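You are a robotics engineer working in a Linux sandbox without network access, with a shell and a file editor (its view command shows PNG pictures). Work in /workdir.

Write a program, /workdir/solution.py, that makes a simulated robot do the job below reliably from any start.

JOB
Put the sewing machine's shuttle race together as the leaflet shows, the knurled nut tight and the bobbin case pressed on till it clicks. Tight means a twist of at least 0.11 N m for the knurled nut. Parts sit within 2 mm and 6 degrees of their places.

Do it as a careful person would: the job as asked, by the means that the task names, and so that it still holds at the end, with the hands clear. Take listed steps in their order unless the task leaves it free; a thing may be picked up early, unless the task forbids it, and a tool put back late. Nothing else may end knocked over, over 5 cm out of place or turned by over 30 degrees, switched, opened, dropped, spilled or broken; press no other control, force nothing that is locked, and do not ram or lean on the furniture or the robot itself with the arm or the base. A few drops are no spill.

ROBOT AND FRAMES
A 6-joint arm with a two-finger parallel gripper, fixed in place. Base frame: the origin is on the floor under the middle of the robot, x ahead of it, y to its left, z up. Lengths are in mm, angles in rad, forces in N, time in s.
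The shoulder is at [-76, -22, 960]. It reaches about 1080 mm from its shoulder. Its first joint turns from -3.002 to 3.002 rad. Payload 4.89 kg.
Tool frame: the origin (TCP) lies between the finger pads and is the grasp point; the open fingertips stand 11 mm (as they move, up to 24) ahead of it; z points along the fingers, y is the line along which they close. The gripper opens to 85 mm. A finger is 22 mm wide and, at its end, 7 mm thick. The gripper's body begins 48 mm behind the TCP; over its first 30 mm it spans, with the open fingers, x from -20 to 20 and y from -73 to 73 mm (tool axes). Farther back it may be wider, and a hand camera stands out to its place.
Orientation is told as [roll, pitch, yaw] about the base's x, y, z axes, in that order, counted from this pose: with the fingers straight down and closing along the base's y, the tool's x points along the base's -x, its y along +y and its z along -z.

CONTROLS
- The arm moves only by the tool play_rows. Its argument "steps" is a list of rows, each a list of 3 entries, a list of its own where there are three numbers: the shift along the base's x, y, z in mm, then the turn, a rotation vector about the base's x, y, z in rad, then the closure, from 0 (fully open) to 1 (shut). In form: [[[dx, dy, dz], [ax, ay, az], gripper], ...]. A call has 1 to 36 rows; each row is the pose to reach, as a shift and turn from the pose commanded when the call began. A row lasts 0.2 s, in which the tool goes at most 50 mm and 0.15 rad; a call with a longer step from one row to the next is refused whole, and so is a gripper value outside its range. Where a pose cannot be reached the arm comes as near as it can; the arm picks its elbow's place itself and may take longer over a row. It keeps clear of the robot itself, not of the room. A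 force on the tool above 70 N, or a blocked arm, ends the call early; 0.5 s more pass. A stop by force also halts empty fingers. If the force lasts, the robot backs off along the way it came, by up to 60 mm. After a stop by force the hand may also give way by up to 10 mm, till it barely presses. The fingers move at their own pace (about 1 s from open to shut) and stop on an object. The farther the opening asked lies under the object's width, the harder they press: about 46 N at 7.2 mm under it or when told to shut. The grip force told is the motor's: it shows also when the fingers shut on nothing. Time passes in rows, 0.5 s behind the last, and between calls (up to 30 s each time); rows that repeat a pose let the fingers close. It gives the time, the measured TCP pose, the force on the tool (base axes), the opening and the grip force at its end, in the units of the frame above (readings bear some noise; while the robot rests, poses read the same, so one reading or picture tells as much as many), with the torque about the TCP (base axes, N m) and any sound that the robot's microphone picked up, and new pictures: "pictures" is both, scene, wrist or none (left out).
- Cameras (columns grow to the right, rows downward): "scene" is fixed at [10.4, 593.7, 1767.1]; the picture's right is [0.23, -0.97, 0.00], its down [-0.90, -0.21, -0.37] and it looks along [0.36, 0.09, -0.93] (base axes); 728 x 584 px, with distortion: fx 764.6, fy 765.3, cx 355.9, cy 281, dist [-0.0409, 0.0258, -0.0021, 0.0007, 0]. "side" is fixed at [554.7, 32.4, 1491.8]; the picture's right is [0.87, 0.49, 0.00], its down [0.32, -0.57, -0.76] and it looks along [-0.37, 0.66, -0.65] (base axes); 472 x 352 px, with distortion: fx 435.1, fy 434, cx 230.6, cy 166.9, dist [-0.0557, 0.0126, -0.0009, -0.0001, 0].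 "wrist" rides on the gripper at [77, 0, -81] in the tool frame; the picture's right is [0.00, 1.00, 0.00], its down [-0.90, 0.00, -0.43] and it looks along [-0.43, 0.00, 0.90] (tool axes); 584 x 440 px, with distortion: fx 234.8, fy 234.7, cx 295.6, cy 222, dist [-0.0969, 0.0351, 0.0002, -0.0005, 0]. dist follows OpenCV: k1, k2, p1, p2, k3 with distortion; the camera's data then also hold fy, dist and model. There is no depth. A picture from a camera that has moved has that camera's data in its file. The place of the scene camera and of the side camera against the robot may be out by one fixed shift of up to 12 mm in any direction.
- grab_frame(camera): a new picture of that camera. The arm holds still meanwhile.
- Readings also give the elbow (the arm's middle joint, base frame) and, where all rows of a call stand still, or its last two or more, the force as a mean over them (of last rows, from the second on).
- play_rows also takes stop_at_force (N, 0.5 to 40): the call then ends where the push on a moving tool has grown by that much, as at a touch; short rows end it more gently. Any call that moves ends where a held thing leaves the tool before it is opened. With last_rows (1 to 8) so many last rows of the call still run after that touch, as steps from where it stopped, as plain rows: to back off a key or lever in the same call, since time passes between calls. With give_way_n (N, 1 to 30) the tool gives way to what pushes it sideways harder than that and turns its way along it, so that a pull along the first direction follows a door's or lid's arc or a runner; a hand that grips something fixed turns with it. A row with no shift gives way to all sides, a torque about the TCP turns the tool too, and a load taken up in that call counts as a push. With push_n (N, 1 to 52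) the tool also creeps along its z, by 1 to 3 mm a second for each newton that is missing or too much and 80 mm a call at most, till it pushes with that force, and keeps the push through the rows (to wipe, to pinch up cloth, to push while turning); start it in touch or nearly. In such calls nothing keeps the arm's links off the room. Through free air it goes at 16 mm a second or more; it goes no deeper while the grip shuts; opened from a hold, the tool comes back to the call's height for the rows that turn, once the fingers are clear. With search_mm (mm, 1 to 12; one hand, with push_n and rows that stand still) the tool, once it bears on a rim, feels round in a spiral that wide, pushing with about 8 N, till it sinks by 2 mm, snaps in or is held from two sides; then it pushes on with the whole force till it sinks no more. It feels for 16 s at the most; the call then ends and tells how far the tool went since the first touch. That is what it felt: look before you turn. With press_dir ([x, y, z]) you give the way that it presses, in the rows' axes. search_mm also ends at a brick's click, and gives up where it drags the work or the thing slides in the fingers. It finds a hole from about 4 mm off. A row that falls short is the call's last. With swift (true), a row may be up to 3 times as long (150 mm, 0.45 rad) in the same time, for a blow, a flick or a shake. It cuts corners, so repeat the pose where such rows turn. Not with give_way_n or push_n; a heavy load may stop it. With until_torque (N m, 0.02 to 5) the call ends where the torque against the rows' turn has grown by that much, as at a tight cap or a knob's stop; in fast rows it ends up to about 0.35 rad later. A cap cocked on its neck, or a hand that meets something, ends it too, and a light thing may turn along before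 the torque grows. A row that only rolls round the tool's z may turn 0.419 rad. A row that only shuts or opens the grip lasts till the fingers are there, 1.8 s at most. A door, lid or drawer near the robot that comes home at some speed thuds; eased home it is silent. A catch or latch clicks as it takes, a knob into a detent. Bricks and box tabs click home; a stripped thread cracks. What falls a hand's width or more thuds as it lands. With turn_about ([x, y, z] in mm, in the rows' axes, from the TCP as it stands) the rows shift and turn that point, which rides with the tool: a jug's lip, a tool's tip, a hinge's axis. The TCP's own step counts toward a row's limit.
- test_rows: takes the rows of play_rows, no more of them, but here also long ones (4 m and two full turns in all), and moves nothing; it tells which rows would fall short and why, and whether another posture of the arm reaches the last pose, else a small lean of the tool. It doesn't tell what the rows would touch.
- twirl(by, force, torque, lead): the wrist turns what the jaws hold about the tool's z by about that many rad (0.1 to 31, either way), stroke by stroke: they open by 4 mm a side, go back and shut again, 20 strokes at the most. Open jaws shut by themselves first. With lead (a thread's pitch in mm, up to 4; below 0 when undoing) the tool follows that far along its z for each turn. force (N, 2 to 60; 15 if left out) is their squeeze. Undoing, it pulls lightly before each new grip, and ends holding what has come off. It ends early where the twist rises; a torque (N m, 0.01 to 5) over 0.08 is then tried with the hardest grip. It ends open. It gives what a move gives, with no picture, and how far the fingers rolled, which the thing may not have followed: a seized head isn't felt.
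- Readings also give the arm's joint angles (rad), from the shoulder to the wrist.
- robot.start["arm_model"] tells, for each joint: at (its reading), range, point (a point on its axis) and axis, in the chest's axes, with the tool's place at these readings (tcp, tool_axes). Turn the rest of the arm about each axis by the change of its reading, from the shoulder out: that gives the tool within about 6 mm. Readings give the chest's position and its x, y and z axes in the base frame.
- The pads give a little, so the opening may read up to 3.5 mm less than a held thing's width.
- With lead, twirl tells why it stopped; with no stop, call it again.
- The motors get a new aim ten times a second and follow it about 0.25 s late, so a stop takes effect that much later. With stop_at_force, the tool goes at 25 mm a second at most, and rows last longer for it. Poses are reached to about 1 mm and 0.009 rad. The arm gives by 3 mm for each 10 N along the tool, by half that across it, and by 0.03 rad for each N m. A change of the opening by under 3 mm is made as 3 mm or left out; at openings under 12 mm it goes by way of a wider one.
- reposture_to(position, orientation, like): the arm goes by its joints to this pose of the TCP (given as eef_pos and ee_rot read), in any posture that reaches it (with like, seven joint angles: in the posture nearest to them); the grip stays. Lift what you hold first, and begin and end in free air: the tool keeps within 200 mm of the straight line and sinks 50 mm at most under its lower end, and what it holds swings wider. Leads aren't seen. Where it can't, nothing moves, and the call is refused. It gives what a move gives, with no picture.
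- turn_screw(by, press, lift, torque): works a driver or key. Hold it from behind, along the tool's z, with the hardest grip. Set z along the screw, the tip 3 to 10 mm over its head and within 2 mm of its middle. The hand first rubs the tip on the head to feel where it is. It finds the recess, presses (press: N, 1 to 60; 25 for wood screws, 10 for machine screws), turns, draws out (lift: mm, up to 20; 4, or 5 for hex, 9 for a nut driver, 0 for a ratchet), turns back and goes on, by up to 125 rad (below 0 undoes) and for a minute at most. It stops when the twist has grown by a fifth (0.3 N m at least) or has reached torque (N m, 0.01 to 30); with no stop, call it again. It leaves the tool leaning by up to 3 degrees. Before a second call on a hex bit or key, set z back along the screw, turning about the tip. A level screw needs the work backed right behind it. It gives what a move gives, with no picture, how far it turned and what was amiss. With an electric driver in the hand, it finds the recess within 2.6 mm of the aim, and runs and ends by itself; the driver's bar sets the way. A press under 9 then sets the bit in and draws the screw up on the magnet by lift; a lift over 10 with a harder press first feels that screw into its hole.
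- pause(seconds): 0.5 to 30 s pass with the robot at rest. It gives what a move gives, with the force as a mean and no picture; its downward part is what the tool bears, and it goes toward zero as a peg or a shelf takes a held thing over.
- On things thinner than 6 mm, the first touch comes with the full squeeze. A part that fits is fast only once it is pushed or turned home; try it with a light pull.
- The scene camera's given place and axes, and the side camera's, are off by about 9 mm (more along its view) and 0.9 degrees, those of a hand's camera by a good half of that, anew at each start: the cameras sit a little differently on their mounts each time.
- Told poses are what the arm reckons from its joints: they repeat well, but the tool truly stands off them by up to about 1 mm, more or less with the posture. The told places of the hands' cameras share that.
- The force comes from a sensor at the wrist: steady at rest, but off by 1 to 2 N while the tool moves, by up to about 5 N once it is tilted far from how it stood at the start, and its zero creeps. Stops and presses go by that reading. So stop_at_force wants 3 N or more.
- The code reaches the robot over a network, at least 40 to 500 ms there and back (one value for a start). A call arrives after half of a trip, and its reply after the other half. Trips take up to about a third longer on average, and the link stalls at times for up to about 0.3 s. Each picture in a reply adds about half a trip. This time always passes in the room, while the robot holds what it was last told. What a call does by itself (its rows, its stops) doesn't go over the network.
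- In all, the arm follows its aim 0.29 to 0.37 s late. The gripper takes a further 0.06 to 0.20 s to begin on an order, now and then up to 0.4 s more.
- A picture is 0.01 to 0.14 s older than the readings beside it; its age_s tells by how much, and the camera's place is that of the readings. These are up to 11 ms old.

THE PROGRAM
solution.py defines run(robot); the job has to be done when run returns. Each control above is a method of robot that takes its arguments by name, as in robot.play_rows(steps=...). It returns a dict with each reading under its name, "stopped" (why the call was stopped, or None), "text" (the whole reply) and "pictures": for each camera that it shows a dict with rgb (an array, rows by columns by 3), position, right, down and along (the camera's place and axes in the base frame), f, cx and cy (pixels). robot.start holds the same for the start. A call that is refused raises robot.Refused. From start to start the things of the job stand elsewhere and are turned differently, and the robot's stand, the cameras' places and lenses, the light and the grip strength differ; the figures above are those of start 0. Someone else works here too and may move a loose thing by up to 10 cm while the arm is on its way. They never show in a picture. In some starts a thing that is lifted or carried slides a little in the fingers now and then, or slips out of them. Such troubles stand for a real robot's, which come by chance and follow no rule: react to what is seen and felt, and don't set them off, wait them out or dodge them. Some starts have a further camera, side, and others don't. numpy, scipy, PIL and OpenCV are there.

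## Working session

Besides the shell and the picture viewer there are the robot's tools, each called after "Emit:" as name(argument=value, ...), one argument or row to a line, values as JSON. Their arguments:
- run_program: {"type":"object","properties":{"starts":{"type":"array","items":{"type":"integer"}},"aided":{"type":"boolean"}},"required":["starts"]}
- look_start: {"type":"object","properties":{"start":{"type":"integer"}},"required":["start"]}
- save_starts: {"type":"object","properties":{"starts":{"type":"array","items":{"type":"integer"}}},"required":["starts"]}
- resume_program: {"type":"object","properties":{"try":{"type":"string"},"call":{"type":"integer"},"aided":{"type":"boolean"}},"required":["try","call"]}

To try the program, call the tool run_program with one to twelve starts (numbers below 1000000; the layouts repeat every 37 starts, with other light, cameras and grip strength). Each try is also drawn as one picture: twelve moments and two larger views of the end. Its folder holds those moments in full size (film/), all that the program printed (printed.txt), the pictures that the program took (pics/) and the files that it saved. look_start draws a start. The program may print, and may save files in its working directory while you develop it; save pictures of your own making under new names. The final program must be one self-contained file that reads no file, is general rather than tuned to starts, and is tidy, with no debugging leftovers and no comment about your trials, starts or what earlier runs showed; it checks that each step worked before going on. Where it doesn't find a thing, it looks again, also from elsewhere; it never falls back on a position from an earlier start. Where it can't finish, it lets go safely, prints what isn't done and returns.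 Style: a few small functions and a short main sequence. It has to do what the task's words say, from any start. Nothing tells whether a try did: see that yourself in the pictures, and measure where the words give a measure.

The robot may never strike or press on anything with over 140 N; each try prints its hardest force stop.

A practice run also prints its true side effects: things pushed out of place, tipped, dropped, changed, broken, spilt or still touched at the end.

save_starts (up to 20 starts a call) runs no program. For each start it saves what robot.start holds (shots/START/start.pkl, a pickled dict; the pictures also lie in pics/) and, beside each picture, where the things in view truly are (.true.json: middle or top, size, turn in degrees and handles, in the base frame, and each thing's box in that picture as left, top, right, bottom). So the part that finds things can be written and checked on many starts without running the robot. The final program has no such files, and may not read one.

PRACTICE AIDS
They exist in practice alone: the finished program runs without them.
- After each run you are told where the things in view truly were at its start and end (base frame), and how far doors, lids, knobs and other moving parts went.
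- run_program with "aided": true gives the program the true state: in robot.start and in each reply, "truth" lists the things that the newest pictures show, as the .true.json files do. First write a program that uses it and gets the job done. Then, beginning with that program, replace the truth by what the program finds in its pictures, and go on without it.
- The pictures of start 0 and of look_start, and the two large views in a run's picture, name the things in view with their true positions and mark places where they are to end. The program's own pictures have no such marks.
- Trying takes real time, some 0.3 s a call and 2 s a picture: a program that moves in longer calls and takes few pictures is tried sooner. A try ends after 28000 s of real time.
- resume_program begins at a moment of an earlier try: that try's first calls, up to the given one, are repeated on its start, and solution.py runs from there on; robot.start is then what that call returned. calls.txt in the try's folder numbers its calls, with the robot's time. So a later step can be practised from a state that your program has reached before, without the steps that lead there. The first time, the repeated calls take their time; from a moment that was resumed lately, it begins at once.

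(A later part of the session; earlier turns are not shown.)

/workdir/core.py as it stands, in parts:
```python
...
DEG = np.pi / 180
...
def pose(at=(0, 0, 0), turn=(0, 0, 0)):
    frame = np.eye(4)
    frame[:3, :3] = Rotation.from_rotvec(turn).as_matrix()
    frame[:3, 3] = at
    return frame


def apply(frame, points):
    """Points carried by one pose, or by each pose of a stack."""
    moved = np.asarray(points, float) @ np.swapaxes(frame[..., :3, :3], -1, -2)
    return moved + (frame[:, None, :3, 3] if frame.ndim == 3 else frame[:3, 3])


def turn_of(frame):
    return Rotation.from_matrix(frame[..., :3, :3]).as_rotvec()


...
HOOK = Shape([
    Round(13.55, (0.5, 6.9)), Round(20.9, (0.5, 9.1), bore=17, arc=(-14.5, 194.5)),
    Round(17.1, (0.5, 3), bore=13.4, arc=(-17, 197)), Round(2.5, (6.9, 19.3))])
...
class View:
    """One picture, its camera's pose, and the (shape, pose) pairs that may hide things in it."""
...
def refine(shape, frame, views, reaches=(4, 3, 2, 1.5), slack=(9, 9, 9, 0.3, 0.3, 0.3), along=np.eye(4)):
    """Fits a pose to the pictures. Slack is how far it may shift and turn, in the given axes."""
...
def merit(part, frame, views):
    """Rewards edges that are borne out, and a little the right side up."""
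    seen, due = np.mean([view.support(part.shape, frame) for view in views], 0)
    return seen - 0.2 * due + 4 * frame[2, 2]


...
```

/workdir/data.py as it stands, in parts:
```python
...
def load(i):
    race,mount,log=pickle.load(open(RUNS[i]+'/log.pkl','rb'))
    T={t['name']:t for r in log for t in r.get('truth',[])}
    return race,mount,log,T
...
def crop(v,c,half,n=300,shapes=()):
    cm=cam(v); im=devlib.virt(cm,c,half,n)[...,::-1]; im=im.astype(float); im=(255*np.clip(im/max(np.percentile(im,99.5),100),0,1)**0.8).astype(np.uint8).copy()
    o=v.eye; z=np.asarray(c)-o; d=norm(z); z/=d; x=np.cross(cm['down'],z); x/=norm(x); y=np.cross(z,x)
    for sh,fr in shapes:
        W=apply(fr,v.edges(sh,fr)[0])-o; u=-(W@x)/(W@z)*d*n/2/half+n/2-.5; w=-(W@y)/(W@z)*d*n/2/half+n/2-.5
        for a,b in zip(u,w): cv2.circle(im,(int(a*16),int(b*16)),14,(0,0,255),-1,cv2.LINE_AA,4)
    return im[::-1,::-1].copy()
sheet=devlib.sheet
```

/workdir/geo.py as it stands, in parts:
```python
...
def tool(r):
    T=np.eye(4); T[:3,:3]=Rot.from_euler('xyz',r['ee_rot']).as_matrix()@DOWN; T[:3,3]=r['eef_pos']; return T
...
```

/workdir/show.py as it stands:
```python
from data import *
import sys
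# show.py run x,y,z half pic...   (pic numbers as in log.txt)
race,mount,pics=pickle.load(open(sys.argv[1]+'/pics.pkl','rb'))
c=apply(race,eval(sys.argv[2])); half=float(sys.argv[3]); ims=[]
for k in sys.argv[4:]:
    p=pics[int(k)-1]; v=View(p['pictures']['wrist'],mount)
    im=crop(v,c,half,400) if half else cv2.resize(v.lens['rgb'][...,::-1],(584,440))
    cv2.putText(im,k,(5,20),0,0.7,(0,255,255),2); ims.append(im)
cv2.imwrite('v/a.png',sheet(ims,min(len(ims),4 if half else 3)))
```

```bash
cd /workdir && head -60 runs/009_start5/log.txt | cut -c1-260
```

```text
[3 p2 t6] rough 0.53 race [455.7 547.9 760.5] -44.48 mount (0.00 0.00 0.00 | 0.0 0.0 0.0)
[12 p6 t28] survey 0.52 race [450.  548.3 768. ] -44.81 mount (2.55 1.71 -8.00 | 0.3 0.2 0.5)
[31 p15 t76] inspect shuttle hook @(50.5 -102.3 0.6 | yaw -65.2 tilt 0.0) 0.56  TRUE mid(52.9 -101.5 9.0) yaw -62 tilt 0
[31 p15 t76] plan shuttle hook tool @(50.5 -102.3 34.8 | yaw -125.2 tilt 180.0) width 5.00 goal @(0.0 -0.0 26.1 | yaw 0.0 tilt 0.0) True  TRUE mid(52.9 -101.5 9.0) yaw -62 tilt 0
[35 p16 t89] before pick shuttle hook @(50.5 -102.3 0.6 | yaw -65.1 tilt 0.0) 0.52 (-0.04 0.01 -0.03 | -0.0 -0.0 0.2)  TRUE mid(52.9 -101.5 9.0) yaw -62 tilt 0
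[38 p17 t93] gripped shuttle hook (0.80 0.21 -0.16 | -0.3 0.1 -0.2) 5.20  TRUE mid(52.9 -101.5 9.0) yaw -62 tilt 0
[43 p18 t101] in hand shuttle hook @(-0.3 -0.1 41.2 | yaw 0.4 tilt 0.3) 0.41 73.88 (0.05 0.26 0.01 | -0.0 0.0 -0.1) slid @(-0.2 -0.6 41.7 | yaw 4.1 tilt 0.4) 0.44 84.61  TRUE mid(-1.2 2.6 50.0) yaw 6 tilt 1
[43 p18 t101] race (-0.10 0.39 0.02 | 0.0 0.0 0.2) 0.52
   <45> play_rows {'stop_at_force': 5} -> [-0.   1.  70.3] F[0.2, 0.5, -0.6] M[-0.09, 0.03, 0.0] w5.2 g41.7 stopped=stopped in row 2: the force on the tool changed by as much as was aske :: 
[45 p18 t104] left 10.09
   <46> play_rows {'push_n': 9, 'search_mm': 3} -> [-0.  -0.9 68.2] F[0.2, 0.5, 0.9] M[-0.01, 0.1, -0.01] w5.2 g42.4 stopped=stopped in row 5: it sank and bears again, or is held from two sides;  :: mean force: [-0.56, -0.72, 7.45] / the tool went since the fi
[46 p18 t116] left after search 7.99
[47 p19 t116] down shuttle hook @(0.5 -1.8 33.9 | yaw -0.9 tilt 0.3)  TRUE mid(-1.2 1.2 44.0) yaw 16 tilt 8
[51 p20 t119] in hand shuttle hook @(-0.1 0.4 41.2 | yaw 0.8 tilt 0.1) 0.28 27.65 (-0.23 0.37 -0.02 | 0.0 0.0 -0.7) slid @(-0.6 1.2 42.8 | yaw 1.7 tilt 6.4) 0.38 56.93  TRUE mid(-1.2 4.0 51.0) yaw 17 tilt 9
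[51 p20 t119] race (-0.70 0.26 0.04 | 0.0 0.0 0.1) 0.52
   <53> play_rows {'stop_at_force': 5} -> [-1.9  2.9 69.5] F[-0.4, 0.0, -0.2] M[-0.01, -0.07, 0.02] w4.9 g42.2 stopped=stopped in row 2: the force on the tool changed by as much as was aske :: 
[53 p20 t122] left 11.04
   <54> play_rows {'push_n': 9, 'search_mm': 3} -> [-0.2 -1.2 68. ] F[-0.2, -0.1, -0.3] M[0.02, -0.04, 0.01] w5.2 g41.5 stopped=None :: mean force: [0.13, -0.63, 6.93] / the tool went since the first touch: [-1.8, -4.3, -1.3]
[54 p20 t140] left after search 9.54
[55 p21 t140] down shuttle hook @(1.0 -4.5 35.7 | yaw 4.3 tilt 0.1)  TRUE mid(-0.5 -1.0 44.0) yaw 16 tilt 2
[59 p22 t144] in hand shuttle hook @(0.2 -0.4 42.3 | yaw -0.1 tilt 0.1) 0.39 59.64 (0.03 -0.00 -0.02 | 0.0 -0.0 0.1) slid @(0.2 -0.7 43.3 | yaw 2.1 tilt 2.1) 0.42 69.21  TRUE mid(-1.2 2.6 51.0) yaw 12 tilt 2
[59 p22 t144] race (-0.65 -0.69 -0.15 | 0.0 0.0 -0.4) 0.24
   <61> play_rows {'stop_at_force': 5} -> [-1.6  1.7 69.4] F[0.6, -0.4, 0.2] M[0.03, 0.01, 0.0] w4.9 g42.5 stopped=stopped in row 2: the force on the tool changed by as much as was aske :: 
[61 p22 t146] left 11.16
   <62> play_rows {'push_n': 9, 'search_mm': 3} -> [ 1.7 -3.  66.1] F[6.5, 0.9, 6.1] M[0.01, -0.01, 0.01] w5.2 g42.7 stopped=None :: mean force: [0.22, 0.69, 7.09] / the tool went since the first touch: [-0.9, -5.9, -3.0]
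[62 p22 t164] left after search 7.86
[63 p23 t164] down shuttle hook @(1.8 -5.9 33.8 | yaw 1.0 tilt 1.5)  TRUE mid(0.9 -2.4 43.0) yaw 16 tilt 4
[63 p23 t164] TROUBLE the shuttle hook does not go onto its seat
   <66> play_rows {'stop_at_force': 4} -> [100.  -23.   32.8] F[0.3, 0.2, 0.2] M[-0.03, 0.0, 0.0] w4.9 g41.7 stopped=stopped in row 9: the force on the tool changed by as much as was aske :: 
[75 p26 t190] inspect shuttle hook @(99.2 -22.9 0.5 | yaw 15.5 tilt 0.0) 0.55  TRUE mid(97.7 -20.4 9.0) yaw 15 tilt 0
[75 p26 t190] plan shuttle hook tool @(99.2 -22.9 34.7 | yaw -89.5 tilt 180.0) width 5.00 goal @(0.0 -0.0 26.1 | yaw 0.0 tilt 0.0) True  TRUE mid(97.7 -20.4 9.0) yaw 15 tilt 0
[78 p27 t201] before pick shuttle hook @(99.1 -22.9 0.5 | yaw 15.6 tilt 0.0) 0.48 (-0.05 0.06 0.01 | -0.0 0.0 0.1)  TRUE mid(97.7 -20.4 9.0) yaw 15 tilt 0
[81 p28 t205] gripped shuttle hook (0.46 0.22 -0.47 | 0.0 -0.1 0.1) 4.90  TRUE mid(97.7 -20.4 10.0) yaw 15 tilt 0
[86 p29 t211] in hand shuttle hook @(0.3 -0.0 41.8 | yaw -0.3 tilt 0.3) 0.52 103.43 (0.01 0.50 0.01 | 0.0 0.0 0.4) slid @(0.3 -0.0 41.8 | yaw -1.2 tilt 0.4) 0.52 101.71  TRUE mid(0.2 2.6 51.0) yaw -1 tilt 0
[86 p29 t211] race (0.77 -0.80 -0.04 | 0.0 0.0 -0.2) 0.17
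   <88> play_rows {'stop_at_force': 5} -> [ 1.2 -1.  70.5] F[0.3, 0.7, 1.0] M[-0.13, 0.02, 0.01] w4.9 g41.6 stopped=stopped in row 2: the force on the tool changed by as much as was aske :: 
[88 p29 t214] left 10.67
   <89> play_rows {'push_n': 9, 'search_mm': 3} -> [ 2.9 -3.5 60.3] F[-0.2, 0.3, 0.2] M[-0.02, 0.0, 0.01] w5.2 g42.2 stopped=stopped in row 5: it sank and bears again, or is held from two sides;  :: mean force: [-0.08, -0.2, 6.95] / the tool went since the fir
[89 p29 t221] left after search 0.47
[90 p30 t221] down shuttle hook @(2.0 -3.9 26.3 | yaw 0.2 tilt 0.4)  TRUE mid(0.9 -1.0 35.0) yaw 4 tilt 0
[99 p33 t241] inspect shuttle hook @(2.2 -3.6 26.5 | yaw 3.0 tilt 0.0) 0.68  TRUE mid(0.9 -1.0 35.0) yaw 4 tilt 0
[99 p33 t241] plan shuttle hook tool @(2.2 -3.6 61.2 | yaw -87.0 tilt 180.0) width 5.00 goal @(0.0 -0.0 26.1 | yaw 0.0 tilt 0.0) True  TRUE mid(0.9 -1.0 35.0) yaw 4 tilt 0
[102 p34 t252] before pick shuttle hook @(2.3 -3.8 26.5 | yaw 3.0 tilt 0.0) 0.63 (0.07 -0.17 -0.02 | -0.0 0.0 0.0)  TRUE mid(0.9 -1.0 35.0) yaw 4 tilt 0
[105 p35 t255] gripped shuttle hook (0.26 -0.14 0.10 | 0.0 -0.4 -0.2) 5.20  TRUE mid(0.9 -1.0 36.0) yaw 3 tilt 0
[110 p36 t260] in hand shuttle hook @(-0.3 -0.3 42.1 | yaw 0.2 tilt 0.2) 0.49 97.72 (-0.08 0.56 -0.00 | 0.0 0.0 -0.1) slid @(-0.3 -0.4 42.1 | yaw 0.3 tilt 0.9) 0.49 98.27  TRUE mid(-0.5 1.9 51.0) yaw -0 tilt 0
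[110 p36 t260] race (0.41 -0.78 0.04 | 0.0 0.0 0.0) 0.18
   <112> play_rows {'stop_at_force': 5} -> [ 1.  -0.3 71.4] F[0.5, 0.1, 0.5] M[-0.05, 0.1, -0.01] w5.2 g41.0 stopped=stopped in row 2: the force on the tool changed by as much as was aske :: 
[112 p36 t263] left 10.43
   <113> play_rows {'push_n': 9, 'search_mm': 3} -> [-0.3 -2.6 61.4] F[0.8, 0.1, 0.8] M[0.0, 0.09, 0.0] w5.2 g41.3 stopped=stopped in row 5: it sank and bears again, or is held from two sides;  :: mean force: [0.5, -1.65, 6.83] / the tool went since the first 
[113 p36 t271] left after search 0.43
[114 p37 t271] down shuttle hook @(-0.8 -3.0 26.6 | yaw -0.8 tilt 0.5)  TRUE mid(-1.2 -0.2 36.0) yaw 3 tilt 3
[123 p40 t291] inspect shuttle hook @(-0.4 -2.6 26.6 | yaw 1.7 tilt 0.0) 0.66  TRUE mid(-1.2 -0.2 35.0) yaw 2 tilt 0
[123 p40 t291] plan shuttle hook tool @(-0.4 -2.6 61.3 | yaw -88.3 tilt 180.0) width 5.00 goal @(0.0 -0.0 26.1 | yaw 0.0 tilt 0.0) True  TRUE mid(-1.2 -0.2 35.0) yaw 2 tilt 0
[126 p41 t301] before pick shuttle hook @(-0.4 -2.6 26.6 | yaw 1.8 tilt 0.0) 0.65 (0.01 0.02 -0.03 | -0.0 0.0 0.0)  TRUE mid(-1.2 -0.2 35.0) yaw 2 tilt 0
[129 p42 t305] gripped shuttle hook (-0.20 -0.22 -0.00 | -0.0 -0.3 -0.1) 5.20  TRUE mid(-1.9 0.5 36.0) yaw 2 tilt 0
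[134 p43 t310] in hand shuttle hook @(-0.0 -0.9 41.9 | yaw -0.2 tilt 0.1) 0.46 87.75 (0.18 0.35 0.01 | -0.0 0.0 -0.1) slid @(-0.1 -1.1 41.9 | yaw 0.1 tilt 1.2) 0.46 88.79  TRUE mid(-0.5 1.9 51.0) yaw -0 tilt 0
[134 p43 t310] race (0.01 -2.08 -0.05 | 0.0 0.0 -0.2) 0.51
   <136> play_rows {'stop_at_force': 5} -> [-0.3 -1.9 71.3] F[0.2, 0.2, 0.1] M[-0.05, 0.01, 0.0] w5.2 g41.9 stopped=stopped in row 2: the force on the tool changed by as much as was aske :: 
[136 p43 t313] left 10.50
   <137> play_rows {'push_n': 9, 'search_mm': 3} -> [ 0.7 -1.7 61.2] F[0.1, 0.4, 1.3] M[-0.1, 0.06, 0.0] w5.2 g42.5 stopped=stopped in row 5: it sank and bears again, or is held from two sides;  :: mean force: [-1.79, -1.49, 6.74] / the tool went since the fir
```

```bash
cd /workdir && ls -l --time-style=full-iso runs/009_*/log.txt | awk '{print $7,$9}'; for s in 15 17; do echo == $s; grep -B3 -A5 TROUBLE runs/009_start$s/log.txt | cut -c1-250; done; echo; grep -h "heard" runs/009_*/log.txt | sed 's/.*> \(\w*\) \({[^}]*}\).*heard/\1 \2 heard/' | sort | uniq -c
```

```text
18:50:50.158871382 runs/009_start0/log.txt
18:51:59.922874325 runs/009_start10/log.txt
18:55:24.006882933 runs/009_start15/log.txt
18:55:36.802883472 runs/009_start17/log.txt
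18:52:27.862875503 runs/009_start2/log.txt
18:49:50.130868850 runs/009_start3/log.txt
18:48:40.498865913 runs/009_start30/log.txt
18:54:47.738881403 runs/009_start5/log.txt
== 15
[97 p36 t229] before pick race ring @(-5.5 92.7 -0.3 | yaw -0.6 tilt 16.8) 0.69 (0.41 -0.10 -0.10 | 0.0 0.1 -0.1)  TRUE mid(-4.7 95.1 5.7) yaw -0 tilt 17
[100 p37 t233] gripped race ring (-0.16 0.07 -0.08 | -0.1 0.2 0.1) 55.90  TRUE mid(-4.7 95.1 5.7) yaw -0 tilt 17
   <102> play_rows {} -> [-4.1 97.2 39.7] F[-1.2, -0.9, 1.1] M[0.12, -0.11, -0.02] w19.1 g1.6 stopped=stopped in row 1: the held thing left the tool; the commanded pose is  :: 
[102 p37 t236] TROUBLE a move was stopped
[112 p40 t259] inspect race ring @(-6.7 91.9 -0.1 | yaw -0.8 tilt 17.2) 0.64  TRUE mid(-5.7 94.1 5.7) yaw -1 tilt 17
[112 p40 t259] plan race ring tool @(-5.8 96.7 20.7 | yaw -64.1 tilt 163.1) width 56.00 goal @(-130.0 -13.5 15.8 | yaw -0.0 tilt 35.0) False  TRUE mid(-5.7 94.1 5.7) yaw -1 tilt 17
[117 p41 t275] before pick race ring @(-6.9 92.0 -0.1 | yaw -0.8 tilt 17.2) 0.69 (-0.20 0.10 0.07 | -0.0 0.1 0.0)  TRUE mid(-5.7 94.1 5.7) yaw -1 tilt 17
[120 p42 t279] gripped race ring (0.18 0.18 0.05 | -0.3 0.2 -0.1) 55.90  TRUE mid(-5.7 94.1 5.7) yaw -1 tilt 17
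[125 p43 t286] in hand race ring @(-130.5 -13.6 29.3 | yaw 0.3 tilt 35.0) 0.65 407.43 (0.07 0.23 0.02 | -0.1 0.0 -0.0) slid @(-130.6 -13.6 29.2 | yaw 0.3 tilt 35.0) 0.65 409.35  TRUE mid(-130.1 -10.5 34.7) yaw 1 tilt 35
--
[139 p47 t323] before pick race ring @(-130.8 -16.0 0.7 | yaw -0.7 tilt 0.1) 0.60 (0.13 -0.02 0.02 | 0.1 -0.1 0.0)  TRUE mid(-130.1 -15.5 6.7) yaw -1 tilt 0
[142 p48 t327] gripped race ring (0.28 -0.66 -0.21 | -0.2 -0.4 0.2) 14.70  TRUE mid(-130.1 -16.5 6.7) yaw -0 tilt 0
   <144> play_rows {} -> [-130.6    7.4   89.8] F[-0.3, 0.0, -0.2] M[0.03, -0.04, -0.02] w0.0 g27.7 stopped=stopped in row 2: the held thing left the tool; the commanded pose is  :: 
[144 p48 t330] TROUBLE a move was stopped
[153 p51 t351] inspect race ring @(-130.3 -20.4 3.4 | yaw -9.8 tilt 180.0) 0.32  TRUE mid(-129.1 -20.5 6.7) yaw -4 tilt 0
[173 p60 t404] inspect race ring @(-130.5 -20.9 0.5 | yaw -3.7 tilt 0.0) 0.61  TRUE mid(-129.1 -20.5 6.7) yaw -4 tilt 0
[173 p60 t404] plan race ring tool @(-129.0 2.6 30.0 | yaw -93.7 tilt 180.0) width 14.90 goal @(0.0 0.0 36.0 | yaw -0.0 tilt 0.0) True  TRUE mid(-129.1 -20.5 6.7) yaw -4 tilt 0
[176 p61 t415] before pick race ring @(-130.2 -20.9 0.6 | yaw -3.7 tilt 0.1) 0.60 (0.25 0.05 0.04 | 0.1 -0.1 -0.0)  TRUE mid(-129.1 -20.5 6.7) yaw -4 tilt 0
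[179 p62 t420] gripped race ring (-0.19 -0.29 -0.44 | -0.1 -0.4 0.0) 14.70  TRUE mid(-130.1 -20.5 6.7) yaw -3 tilt 0
== 17
[224 p86 t630] before pick bobbin case @(-144.2 48.0 12.0 | yaw 63.4 tilt 90.7) 0.53 (-0.08 0.37 0.58 | 0.1 -0.0 -0.0)  TRUE mid(-154.2 44.5 9.5) yaw 66 tilt 90
[227 p87 t634] gripped bobbin case (-0.62 0.15 0.03 | -0.5 0.1 -0.1) 23.90  TRUE mid(-153.5 45.2 9.5) yaw 67 tilt 90
   <230> play_rows {} -> [-114.6   36.8   98.6] F[0.6, 0.8, 0.1] M[-0.11, 0.1, -0.01] w0.0 g39.6 stopped=stopped in row 10: the held thing left the tool; the commanded pose is :: 
[230 p87 t639] TROUBLE a move was stopped
[239 p90 t656] inspect bobbin case @(-130.5 38.1 4.9 | yaw -91.8 tilt 93.8) 0.27  TRUE mid(-140.6 103.1 -0.5) yaw -99 tilt 180
[260 p99 t699] inspect bobbin case @(-134.1 102.4 8.7 | yaw -99.7 tilt 180.0) 0.58  TRUE mid(-140.6 103.1 -0.5) yaw -99 tilt 180
[260 p99 t699] plan bobbin case tool @(-136.5 88.5 22.6 | yaw 80.3 tilt 135.0) width 24.50 goal @(153.2 -52.8 12.2 | yaw -30.0 tilt 90.0) False  TRUE mid(-140.6 103.1 -0.5) yaw -99 tilt 180
[265 p100 t717] before pick bobbin case @(-134.8 101.2 8.8 | yaw -100.2 tilt 179.8) 0.62 (1.30 0.48 -0.10 | -0.0 -0.2 0.5)  TRUE mid(-140.6 103.1 -0.5) yaw -99 tilt 180
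[268 p101 t721] gripped bobbin case (-1.19 -0.47 0.08 | 0.0 -0.2 0.3) 24.30  TRUE mid(-140.6 103.1 -0.5) yaw -99 tilt 180
   <270> play_rows {} -> [-136.6   87.1   92.1] F[4.9, 0.6, -0.8] M[-0.01, 0.44, 0.25] w0.0 g17.3 stopped=stopped in row 3: the held thing left the tool; the commanded pose is  :: 
[270 p101 t724] TROUBLE a move was stopped
[280 p104 t748] inspect bobbin case @(-120.1 90.1 9.8 | yaw -0.9 tilt 89.4) 0.15  TRUE mid(-87.6 110.8 -0.5) yaw -79 tilt 0
[300 p113 t790] inspect bobbin case @(-94.7 109.4 -9.0 | yaw -79.3 tilt 0.0) 0.63  TRUE mid(-87.6 110.8 -0.5) yaw -79 tilt 0
[300 p113 t790] plan bobbin case tool @(-97.8 104.8 24.1 | yaw -124.3 tilt 150.0) width 24.50 goal @(145.0 -55.0 0.0 | yaw -0.0 tilt 0.0) False  TRUE mid(-87.6 110.8 -0.5) yaw -79 tilt 0
[305 p114 t806] before pick bobbin case @(-94.9 109.3 -9.0 | yaw -79.6 tilt 0.1) 0.43 (0.05 -0.20 -0.01 | -0.1 0.1 -0.3)  TRUE mid(-87.6 110.8 -0.5) yaw -79 tilt 0
[308 p115 t810] gripped bobbin case (0.69 0.29 0.13 | -0.1 0.0 -0.1) 23.60  TRUE mid(-86.9 110.1 -0.5) yaw -79 tilt 0

      3 play_rows {'push_n': 25} heard: snap
      4 play_rows {'push_n': 38} heard: snap
```

```bash
cd /workdir && cat > st.py <<'EOF'
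import sys,glob,re
for d in sorted(glob.glob(f'runs/{sys.argv[1]}_*')):
    s=d.split('start')[-1]+':'
    for l in open(d+'/log.txt'):
        if m:=re.search(r'\] plan (\w+ ?\w*) tool.*(True|False)',l): s+=' | '+m[1].split()[-1][0].upper()+('' if m[2]=='True' else '*')
        elif m:=re.search(r'\] left (after search )?(\S+)',l): s+=(' s' if m[1] else ' ')+m[2][:-1]
        elif m:=re.search(r'since the first touch: \[(\S+), (\S+),',l): s+=f'({m[1]},{m[2]})'
        elif 'TROUBLE' in l: s+=' !'+l.split('TROUBLE')[1].strip()[-18:]
        elif m:=re.search(r'twirl.*-> \[.* (\S+)\] F.*stopped=(\w+)',l): s+=f' t{m[1]}'+('' if m[2]=='None' else '!')
        elif m:=re.search(r"push_n': (\d+).*heard",l): s+=f' snap{m[1]}'
        elif m:=re.search(r'SEATED.*@\((\S+) (\S+) (\S+) \| yaw (\S+) tilt (\S+)\)',l): s+=f' ={m[3]}'
    print(s)
EOF
python3 st.py 009; grep -h "inspect" runs/009_*/log.txt | python3 -c "
import sys,re,collections
D=collections.defaultdict(list)
for l in sys.stdin:
    m=re.search(r'inspect (.*) @\((\S+) (\S+) (\S+) \| yaw (\S+) tilt (\S+)\) (\S+)(?:  TRUE mid\((\S+) (\S+) (\S+)\) yaw (\S+) tilt (\S+))?',l)
    ok=m[8] is not None and abs(float(m[2])-float(m[8]))<12 and abs(float(m[3])-float(m[9]))<12
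    D[m[1],ok].append(m[7]+('' if not ok or 'bobbin'==m[1] or 'nut' in m[1] else '/%d'%round((float(m[5])-float(m[11])+180)%360-180)))
for k in sorted(D): print(k,' '.join(sorted(D[k])))"
```

```text
0: | H 9.7(-1.5,-1.1) s1.2 =26.6 | B 0.9 =34.5 | R 0.4 =36.5 | N 3.9 t73.9 t72.6! =41.7 | C 1.6 snap25 =33.8
10: | H 9.7(-2.7,0.9) s4.3 -0.0 =26.8 | B 0.6 =33.9 | R 0.6 =36.8 | N* | N 5.5 t72.3 t70.6 t69.5! =41.1 | C 11.4(-0.6,-1.1) s1.3 snap25 =33.4
15: | H 0.0 =26.6 | B 0.1 =33.9 | R* !a move was stopped | R* | R !a move was stopped | R 0.0 =36.8 | N* | N 4.9 t70.1 t67.5 t67.4! =41.5 | C 10.1(-0.7,-2.8) s0.6 snap38 =33.2
17: | H 0.1 =26.7 | B 0.4 =34.0 | R 0.8 =36.9 | N 5.6 t69.5 t68.6! =42.0 | C* !a move was stopped | C* !a move was stopped | C* | C 1.7 snap38 =33.1
2: | H 9.0(-0.3,0.7) s-0.4 | H -0.1 =26.1 | B -0.2 =33.9 | R 0.4 =36.3 | N 4.7 t72.3 t71.1 t71.5! =41.2 | C* | C* | C 1.2 snap38 =33.0
3: | H 9.5(-0.3,-1.0) s1.7 0.6 =26.8 | B 11.7(-0.4,0.8) s-2.3 =33.8 | R 0.7 =36.9 | N 5.7 t70.9 t68.9 t69.2! =41.8 | C 11.6(0.8,-0.6) s1.6 snap25 =33.1
30: | H -0.0 =26.5 | B 0.3 =33.8 | R 0.5 =36.6 | N 8.5(-0.9,-0.7) s4.6 t72.7 t70.7 t70.8! =41.1 | C 11.4(-0.1,-0.9) s2.9 snap38 =33.2
5: | H 10.0(-1.3,-1.4) s7.9 11.0(-1.8,-4.3) s9.5 11.1(-0.9,-5.9) s7.8 !t go onto its seat | H 10.6(-0.8,-2.7) s0.4 | H 10.4(-2.5,-1.0) s0.4 | H 10.5(0.6,-0.5) s0.4 | H 10.1(0.1,0.0) s0.3 =26.4 | B 12.0(-1.0,0.5) s-2.2 | B -2.1 | B -2.6 | B -1.8 | B -2.9 | B -1.9 | B -0.1 | B -1.7 | B -2.3 | B -0.7
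('bobbin', False) 0.18 0.21 0.22
('bobbin', True) 0.52 0.53 0.53 0.55 0.55 0.57 0.57 0.57 0.57 0.57 0.57 0.58 0.58 0.58 0.58 0.59 0.61 0.62 0.62 0.63 0.66 0.68 0.73 0.80
('bobbin case', False) 0.15 0.15 0.17 0.19 0.19 0.20 0.21 0.27
('bobbin case', True) 0.41/-1 0.47/-3 0.50/-2 0.53/-1 0.55/0 0.55/1 0.56/0 0.58/-1 0.59/-1 0.59/1 0.61/0 0.62/0 0.63/-1 0.63/0 0.63/0 0.63/0 0.65/-1 0.65/0 0.65/0
('knurled nut', False) 0.00
('knurled nut', True) 0.37 0.39 0.44 0.45 0.47 0.47 0.48 0.50 0.50 0.50 0.51 0.52 0.52 0.54 0.54 0.56
('race ring', True) 0.32/-6 0.41/0 0.43/0 0.45/0 0.49/0 0.49/0 0.51/0 0.51/0 0.53/0 0.54/0 0.60/-1 0.60/0 0.61/0 0.61/0 0.62/0 0.63/0 0.64/0 0.67/-1
('shuttle hook', True) 0.55/0 0.56/-3 0.62/0 0.63/0 0.63/0 0.65/0 0.66/-1 0.66/0 0.66/0 0.67/-1 0.67/0 0.67/1 0.68/-1 0.68/0 0.69/0 0.71/0 0.72/0 0.72/0 0.72/0 0.73/0 0.75/0
```

```bash
cd /workdir && for s in 0 17 2 3 30 10 15; do echo == $s; grep -E "twirl|down knurled|inspect knurled nut @\(-3" runs/009_start$s/log.txt | sed 's/{.*}//; s/stopped=.*:://; s/mean force: \[[^]]*\]//' | cut -c1-170; done; python3 show.py runs/009_start5 50,-102,8 36 13 14 15 16 17; cp v/a.png v/b.png; python3 show.py runs/009_start5 0,0,40 40 18 19 20 29; python3 -c "
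import cv2,numpy as np
a=cv2.imread('v/b.png')[:400];b=cv2.imread('v/a.png');cv2.imwrite('v/a.png',np.vstack([a,b]))"
```

```text
== 0
[147 p49 t337] down knurled nut @(-38.2 0.5 46.6 | yaw -17.0 tilt 0.3)  TRUE mid(-37.7 -0.1 56.1) yaw -161 tilt 0
   <148> twirl  -> [-37.1  -2.2  73.9] F[-0.1, -0.9, 0.4] M[0.13, 0.0, 0.0] w28.8 g0.1   / fingers rolled: 18.151 / strokes: 7
   <149> twirl  -> [-36.4  -1.   73. ] F[0.1, 0.0, 0.7] M[-0.01, 0.02, 0.0] w28.4 g0.1   / fingers rolled: 15.708 / strokes: 6
   <150> twirl  -> [-36.7  -1.7  72.6] F[0.1, -0.3, 0.5] M[0.05, 0.02, 0.01] w28.4 g0.1   / fingers rolled: 6.301 / strokes: 5
[158 p52 t533] inspect knurled nut @(-37.6 0.3 41.7 | yaw 27.8 tilt 0.0) 0.47  TRUE mid(-37.7 -0.1 49.1) yaw 52 tilt 0
== 17
[136 p49 t272] down knurled nut @(-38.1 0.3 45.9 | yaw 39.1 tilt 0.2)  TRUE mid(-38.3 -1.0 53.5) yaw -130 tilt 0
   <137> twirl  -> [-38.4  -1.1  72. ] F[0.9, -0.1, 0.4] M[0.03, 0.13, 0.01] w29.6 g0.0   / fingers rolled: 18.151 / strokes: 7
   <138> twirl  -> [-38.3  -0.8  69.5] F[0.9, 0.3, 0.7] M[-0.04, 0.14, 0.01] w28.5 g0.1   / fingers rolled: 15.708 / strokes: 6
   <139> twirl  -> [-38.1  -1.   68.6] F[0.9, 0.2, 0.7] M[0.0, 0.13, 0.0] w28.5 g0.2   / fingers rolled: 4.224 / strokes: 4
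[147 p52 t452] inspect knurled nut @(-38.1 -0.6 42.0 | yaw 41.2 tilt 0.0) 0.45  TRUE mid(-38.3 -1.0 48.5) yaw -141 tilt 0
== 2
[159 p56 t335] down knurled nut @(-38.1 0.5 45.3 | yaw 41.0 tilt 0.1)  TRUE mid(-38.5 0.1 54.0) yaw 54 tilt 0
   <160> twirl  -> [-37.7  -0.6  72.3] F[0.4, 0.1, -0.1] M[-0.02, 0.05, 0.01] w29.7 g0.0   / fingers rolled: 18.326 / strokes: 7
   <161> twirl  -> [-37.9  -0.6  71.1] F[1.2, 0.2, 0.1] M[-0.04, 0.19, 0.0] w28.3 g0.0   / fingers rolled: 15.708 / strokes: 6
   <162> twirl  -> [-38.3   0.4  71.5] F[0.3, -0.2, -0.4] M[0.04, 0.04, 0.01] w28.3 g0.1   / fingers rolled: 4.084 / strokes: 4
[170 p59 t514] inspect knurled nut @(-37.5 0.0 41.2 | yaw 66.0 tilt 0.0) 0.50  TRUE mid(-38.5 0.1 49.0) yaw 43 tilt 0
== 3
[143 p51 t328] down knurled nut @(-38.2 0.6 46.2 | yaw 43.4 tilt 0.1)  TRUE mid(-37.4 0.4 54.5) yaw -83 tilt 0
   <144> twirl  -> [-36.9   0.   70.9] F[-0.3, 0.5, 0.0] M[-0.07, -0.02, -0.01] w30.5 g0.0   / fingers rolled: 18.151 / strokes: 7
   <145> twirl  -> [-37.5   0.8  68.9] F[0.5, 0.3, -0.1] M[-0.04, 0.07, 0.0] w29.5 g0.0   / fingers rolled: 15.708 / strokes: 6
   <146> twirl  -> [-37.5   0.8  69.2] F[0.1, 0.7, 0.0] M[-0.09, 0.02, 0.0] w28.3 g0.0   / fingers rolled: 4.206 / strokes: 4
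[154 p54 t508] inspect knurled nut @(-38.0 0.5 41.8 | yaw 49.0 tilt 0.0) 0.51  TRUE mid(-37.4 0.4 49.5) yaw -94 tilt 0
== 30
[143 p49 t302] down knurled nut @(-37.7 -0.6 45.1 | yaw 47.1 tilt 0.5)  TRUE mid(-38.4 -0.9 54.1) yaw 90 tilt 0
   <144> twirl  -> [-36.3  -0.7  72.7] F[-0.5, 0.9, 0.4] M[-0.13, -0.08, 0.02] w29.5 g0.1   / fingers rolled: 19.548 / strokes: 7
   <145> twirl  -> [-36.5   0.1  70.7] F[-0.2, 0.3, 0.5] M[-0.05, -0.04, 0.0] w28.4 g0.0   / fingers rolled: 15.708 / strokes: 6
   <146> twirl  -> [-36.4   0.2  70.8] F[0.0, 0.7, 0.1] M[-0.11, -0.01, 0.02] w28.4 g0.1   / fingers rolled: 2.513 / strokes: 3
[154 p52 t471] inspect knurled nut @(-37.6 0.3 41.1 | yaw 47.9 tilt 0.0) 0.50  TRUE mid(-38.4 0.5 49.1) yaw 78 tilt 0
== 10
[148 p50 t354] set down knurled nut @(145.0 -57.6 2.0 | yaw 180.0 tilt 20.0) 0.31  TRUE mid(145.7 -54.2 22.8) yaw 101 tilt 21
[172 p57 t405] down knurled nut @(-37.8 0.7 45.7 | yaw 44.6 tilt 0.1)  TRUE mid(-38.1 -0.3 53.8) yaw 107 tilt 0
   <173> twirl  -> [-38.4   1.1  72.3] F[-0.7, -0.4, -0.9] M[0.04, -0.09, 0.0] w28.4 g0.1   / fingers rolled: 15.202 / strokes: 7
   <174> twirl  -> [-38.7   0.2  70.6] F[0.3, 0.4, 0.4] M[-0.06, 0.08, 0.01] w28.4 g0.0   / fingers rolled: 15.533 / strokes: 6
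   <175> twirl  -> [-38.4   1.   69.5] F[0.1, 0.7, -0.3] M[-0.15, 0.03, -0.02] w28.4 g0.2   / fingers rolled: 7.383 / strokes: 5
[183 p60 t592] inspect knurled nut @(-37.6 0.3 41.1 | yaw 48.3 tilt 0.0) 0.39  TRUE mid(-38.1 -0.3 48.8) yaw 94 tilt 0
== 15
[237 p82 t540] set down knurled nut @(-130.0 -11.3 1.0 | yaw 180.0 tilt 10.0) -1.41  TRUE mid(-129.1 -11.5 22.7) yaw 7 tilt 14
[262 p89 t592] down knurled nut @(-38.4 -0.3 45.4 | yaw 90.9 tilt 0.1)  TRUE mid(-37.0 0.2 54.7) yaw 14 tilt 0
   <263> twirl  -> [-37.9  -1.5  70.1] F[0.0, 0.5, 0.2] M[-0.03, -0.01, -0.02] w29.7 g0.1   / fingers rolled: 18.326 / strokes: 7
   <264> twirl  -> [-37.9  -0.9  67.5] F[-0.2, 0.3, -0.1] M[-0.02, -0.02, 0.0] w28.3 g0.0   / fingers rolled: 15.708 / strokes: 6
   <265> twirl  -> [-37.6  -1.6  67.4] F[-0.1, 0.6, -0.2] M[-0.06, -0.03, 0.0] w28.3 g0.1   / fingers rolled: 4.154 / strokes: 4
[273 p92 t774] inspect knurled nut @(-38.2 -0.8 41.5 | yaw 52.3 tilt 0.0) 0.52  TRUE mid(-37.0 -0.8 49.7) yaw 2 tilt 0
```

View /workdir/v/a.png

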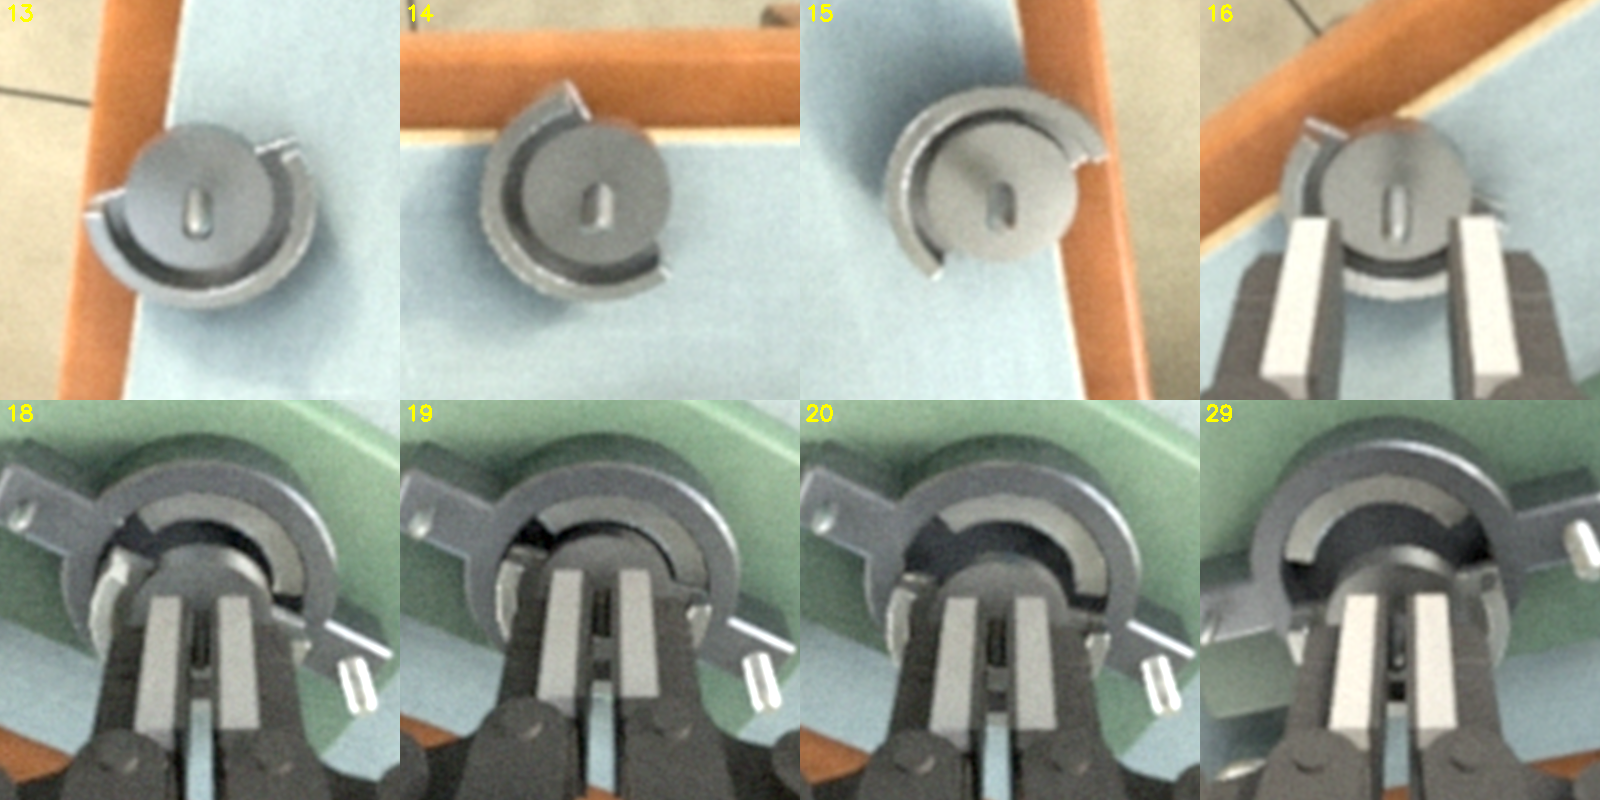

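```bash
cd /workdir && cat > moved.py <<'EOF'
from data import *
import sys
for d in sorted(glob.glob(f'runs/{sys.argv[1]}_*')):
    race,mount,pics=pickle.load(open(d+'/pics.pkl','rb')); last={}
    for k,p in enumerate(pics):
        for t in p['truth'] or []:
            c=apply(inv(race),t['centre']); n=t['name']
            if n in last and norm(c-last[n][0])>6 and p['tool'] is not None:
                tool=apply(inv(race),p['tool'][:3,3]); lt=last[n][2]
                if norm(tool[:2]-c[:2])>35 and (lt is None or norm(lt[:2]-last[n][0][:2])>35): print(d[5:],n,'pic',last[n][1],'->',k+1,last[n][0].round(),c.round(),'yaw',last[n][3],t['yaw'],'tool',None if lt is None else lt.round(),tool.round())
            last[n]=c,k+1,None if p['tool'] is None else apply(inv(race),p['tool'][:3,3]),t.get('yaw')
EOF
python3 moved.py 009; cat > t16.py <<'EOF'
from data import *
race,mount,pics=pickle.load(open('runs/009_start5/pics.pkl','rb'))
vs=[View(p['pictures']['wrist'],mount) for p in pics[12:15]]
for yaw in range(-72,-53,2):
    f=refine(HOOK,race@pose((50.5,-102.3,.6),yaw*DEG*Z),vs,(2,1.5,1.5),(9,9,9,0,0,0.0001)); g=refine(HOOK,f,vs,(2,1.5,1.5),(9,9,9,0,0,.3))
    print(yaw,round(merit(hook,f,vs),1),[round(merit(hook,f,[v])) for v in vs],round(turn_of(inv(race)@g)[2]/DEG,1))
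f=race@pose((50.5,-102.3,.6),-62.2*DEG*Z)
cv2.imwrite('v/a.png',sheet([crop(v,apply(f,(0,0,6)),27,520,[(HOOK,f)]) for v in vs],3))
EOF
OMP_NUM_THREADS=1 python3 t16.py
```

```text
009_start15 knurled nut pic 67 -> 68 [214. -36.   1.] [ 282. -102.    1.] yaw 1.0 -150.0 tool [22.  4. 82.] [233. -25.  55.]
009_start30 race ring pic 37 -> 38 [205. -39.   5.] [ 1. -0. 62.] yaw 116.0 -45.0 tool [171. -26.  32.] [42. -0. 82.]
009_start30 race ring pic 38 -> 39 [ 1. -0. 62.] [-0.  0. 42.] yaw -45.0 -45.0 tool [42. -0. 82.] [40.  0. 62.]
009_start5 bobbin case pic 4 -> 5 [19. 75.  8.] [68. 66.  8.] yaw -131.0 -128.0 tool [  4. -17.  82.] [ 5. 49. 73.]
-72 159.6 [161, 170, 148] -71.2
-70 163.9 [167, 178, 148] -68.3
-68 175.4 [181, 187, 158] -66.0
-66 178.0 [180, 192, 163] -65.6
-64 179.1 [180, 193, 164] -64.8
-62 176.4 [178, 192, 159] -63.3
-60 169.3 [168, 186, 154] -62.3
-58 166.8 [168, 178, 154] -61.6
-56 163.1 [165, 173, 151] -58.4
-54 158.1 [158, 166, 150] -56.2
```

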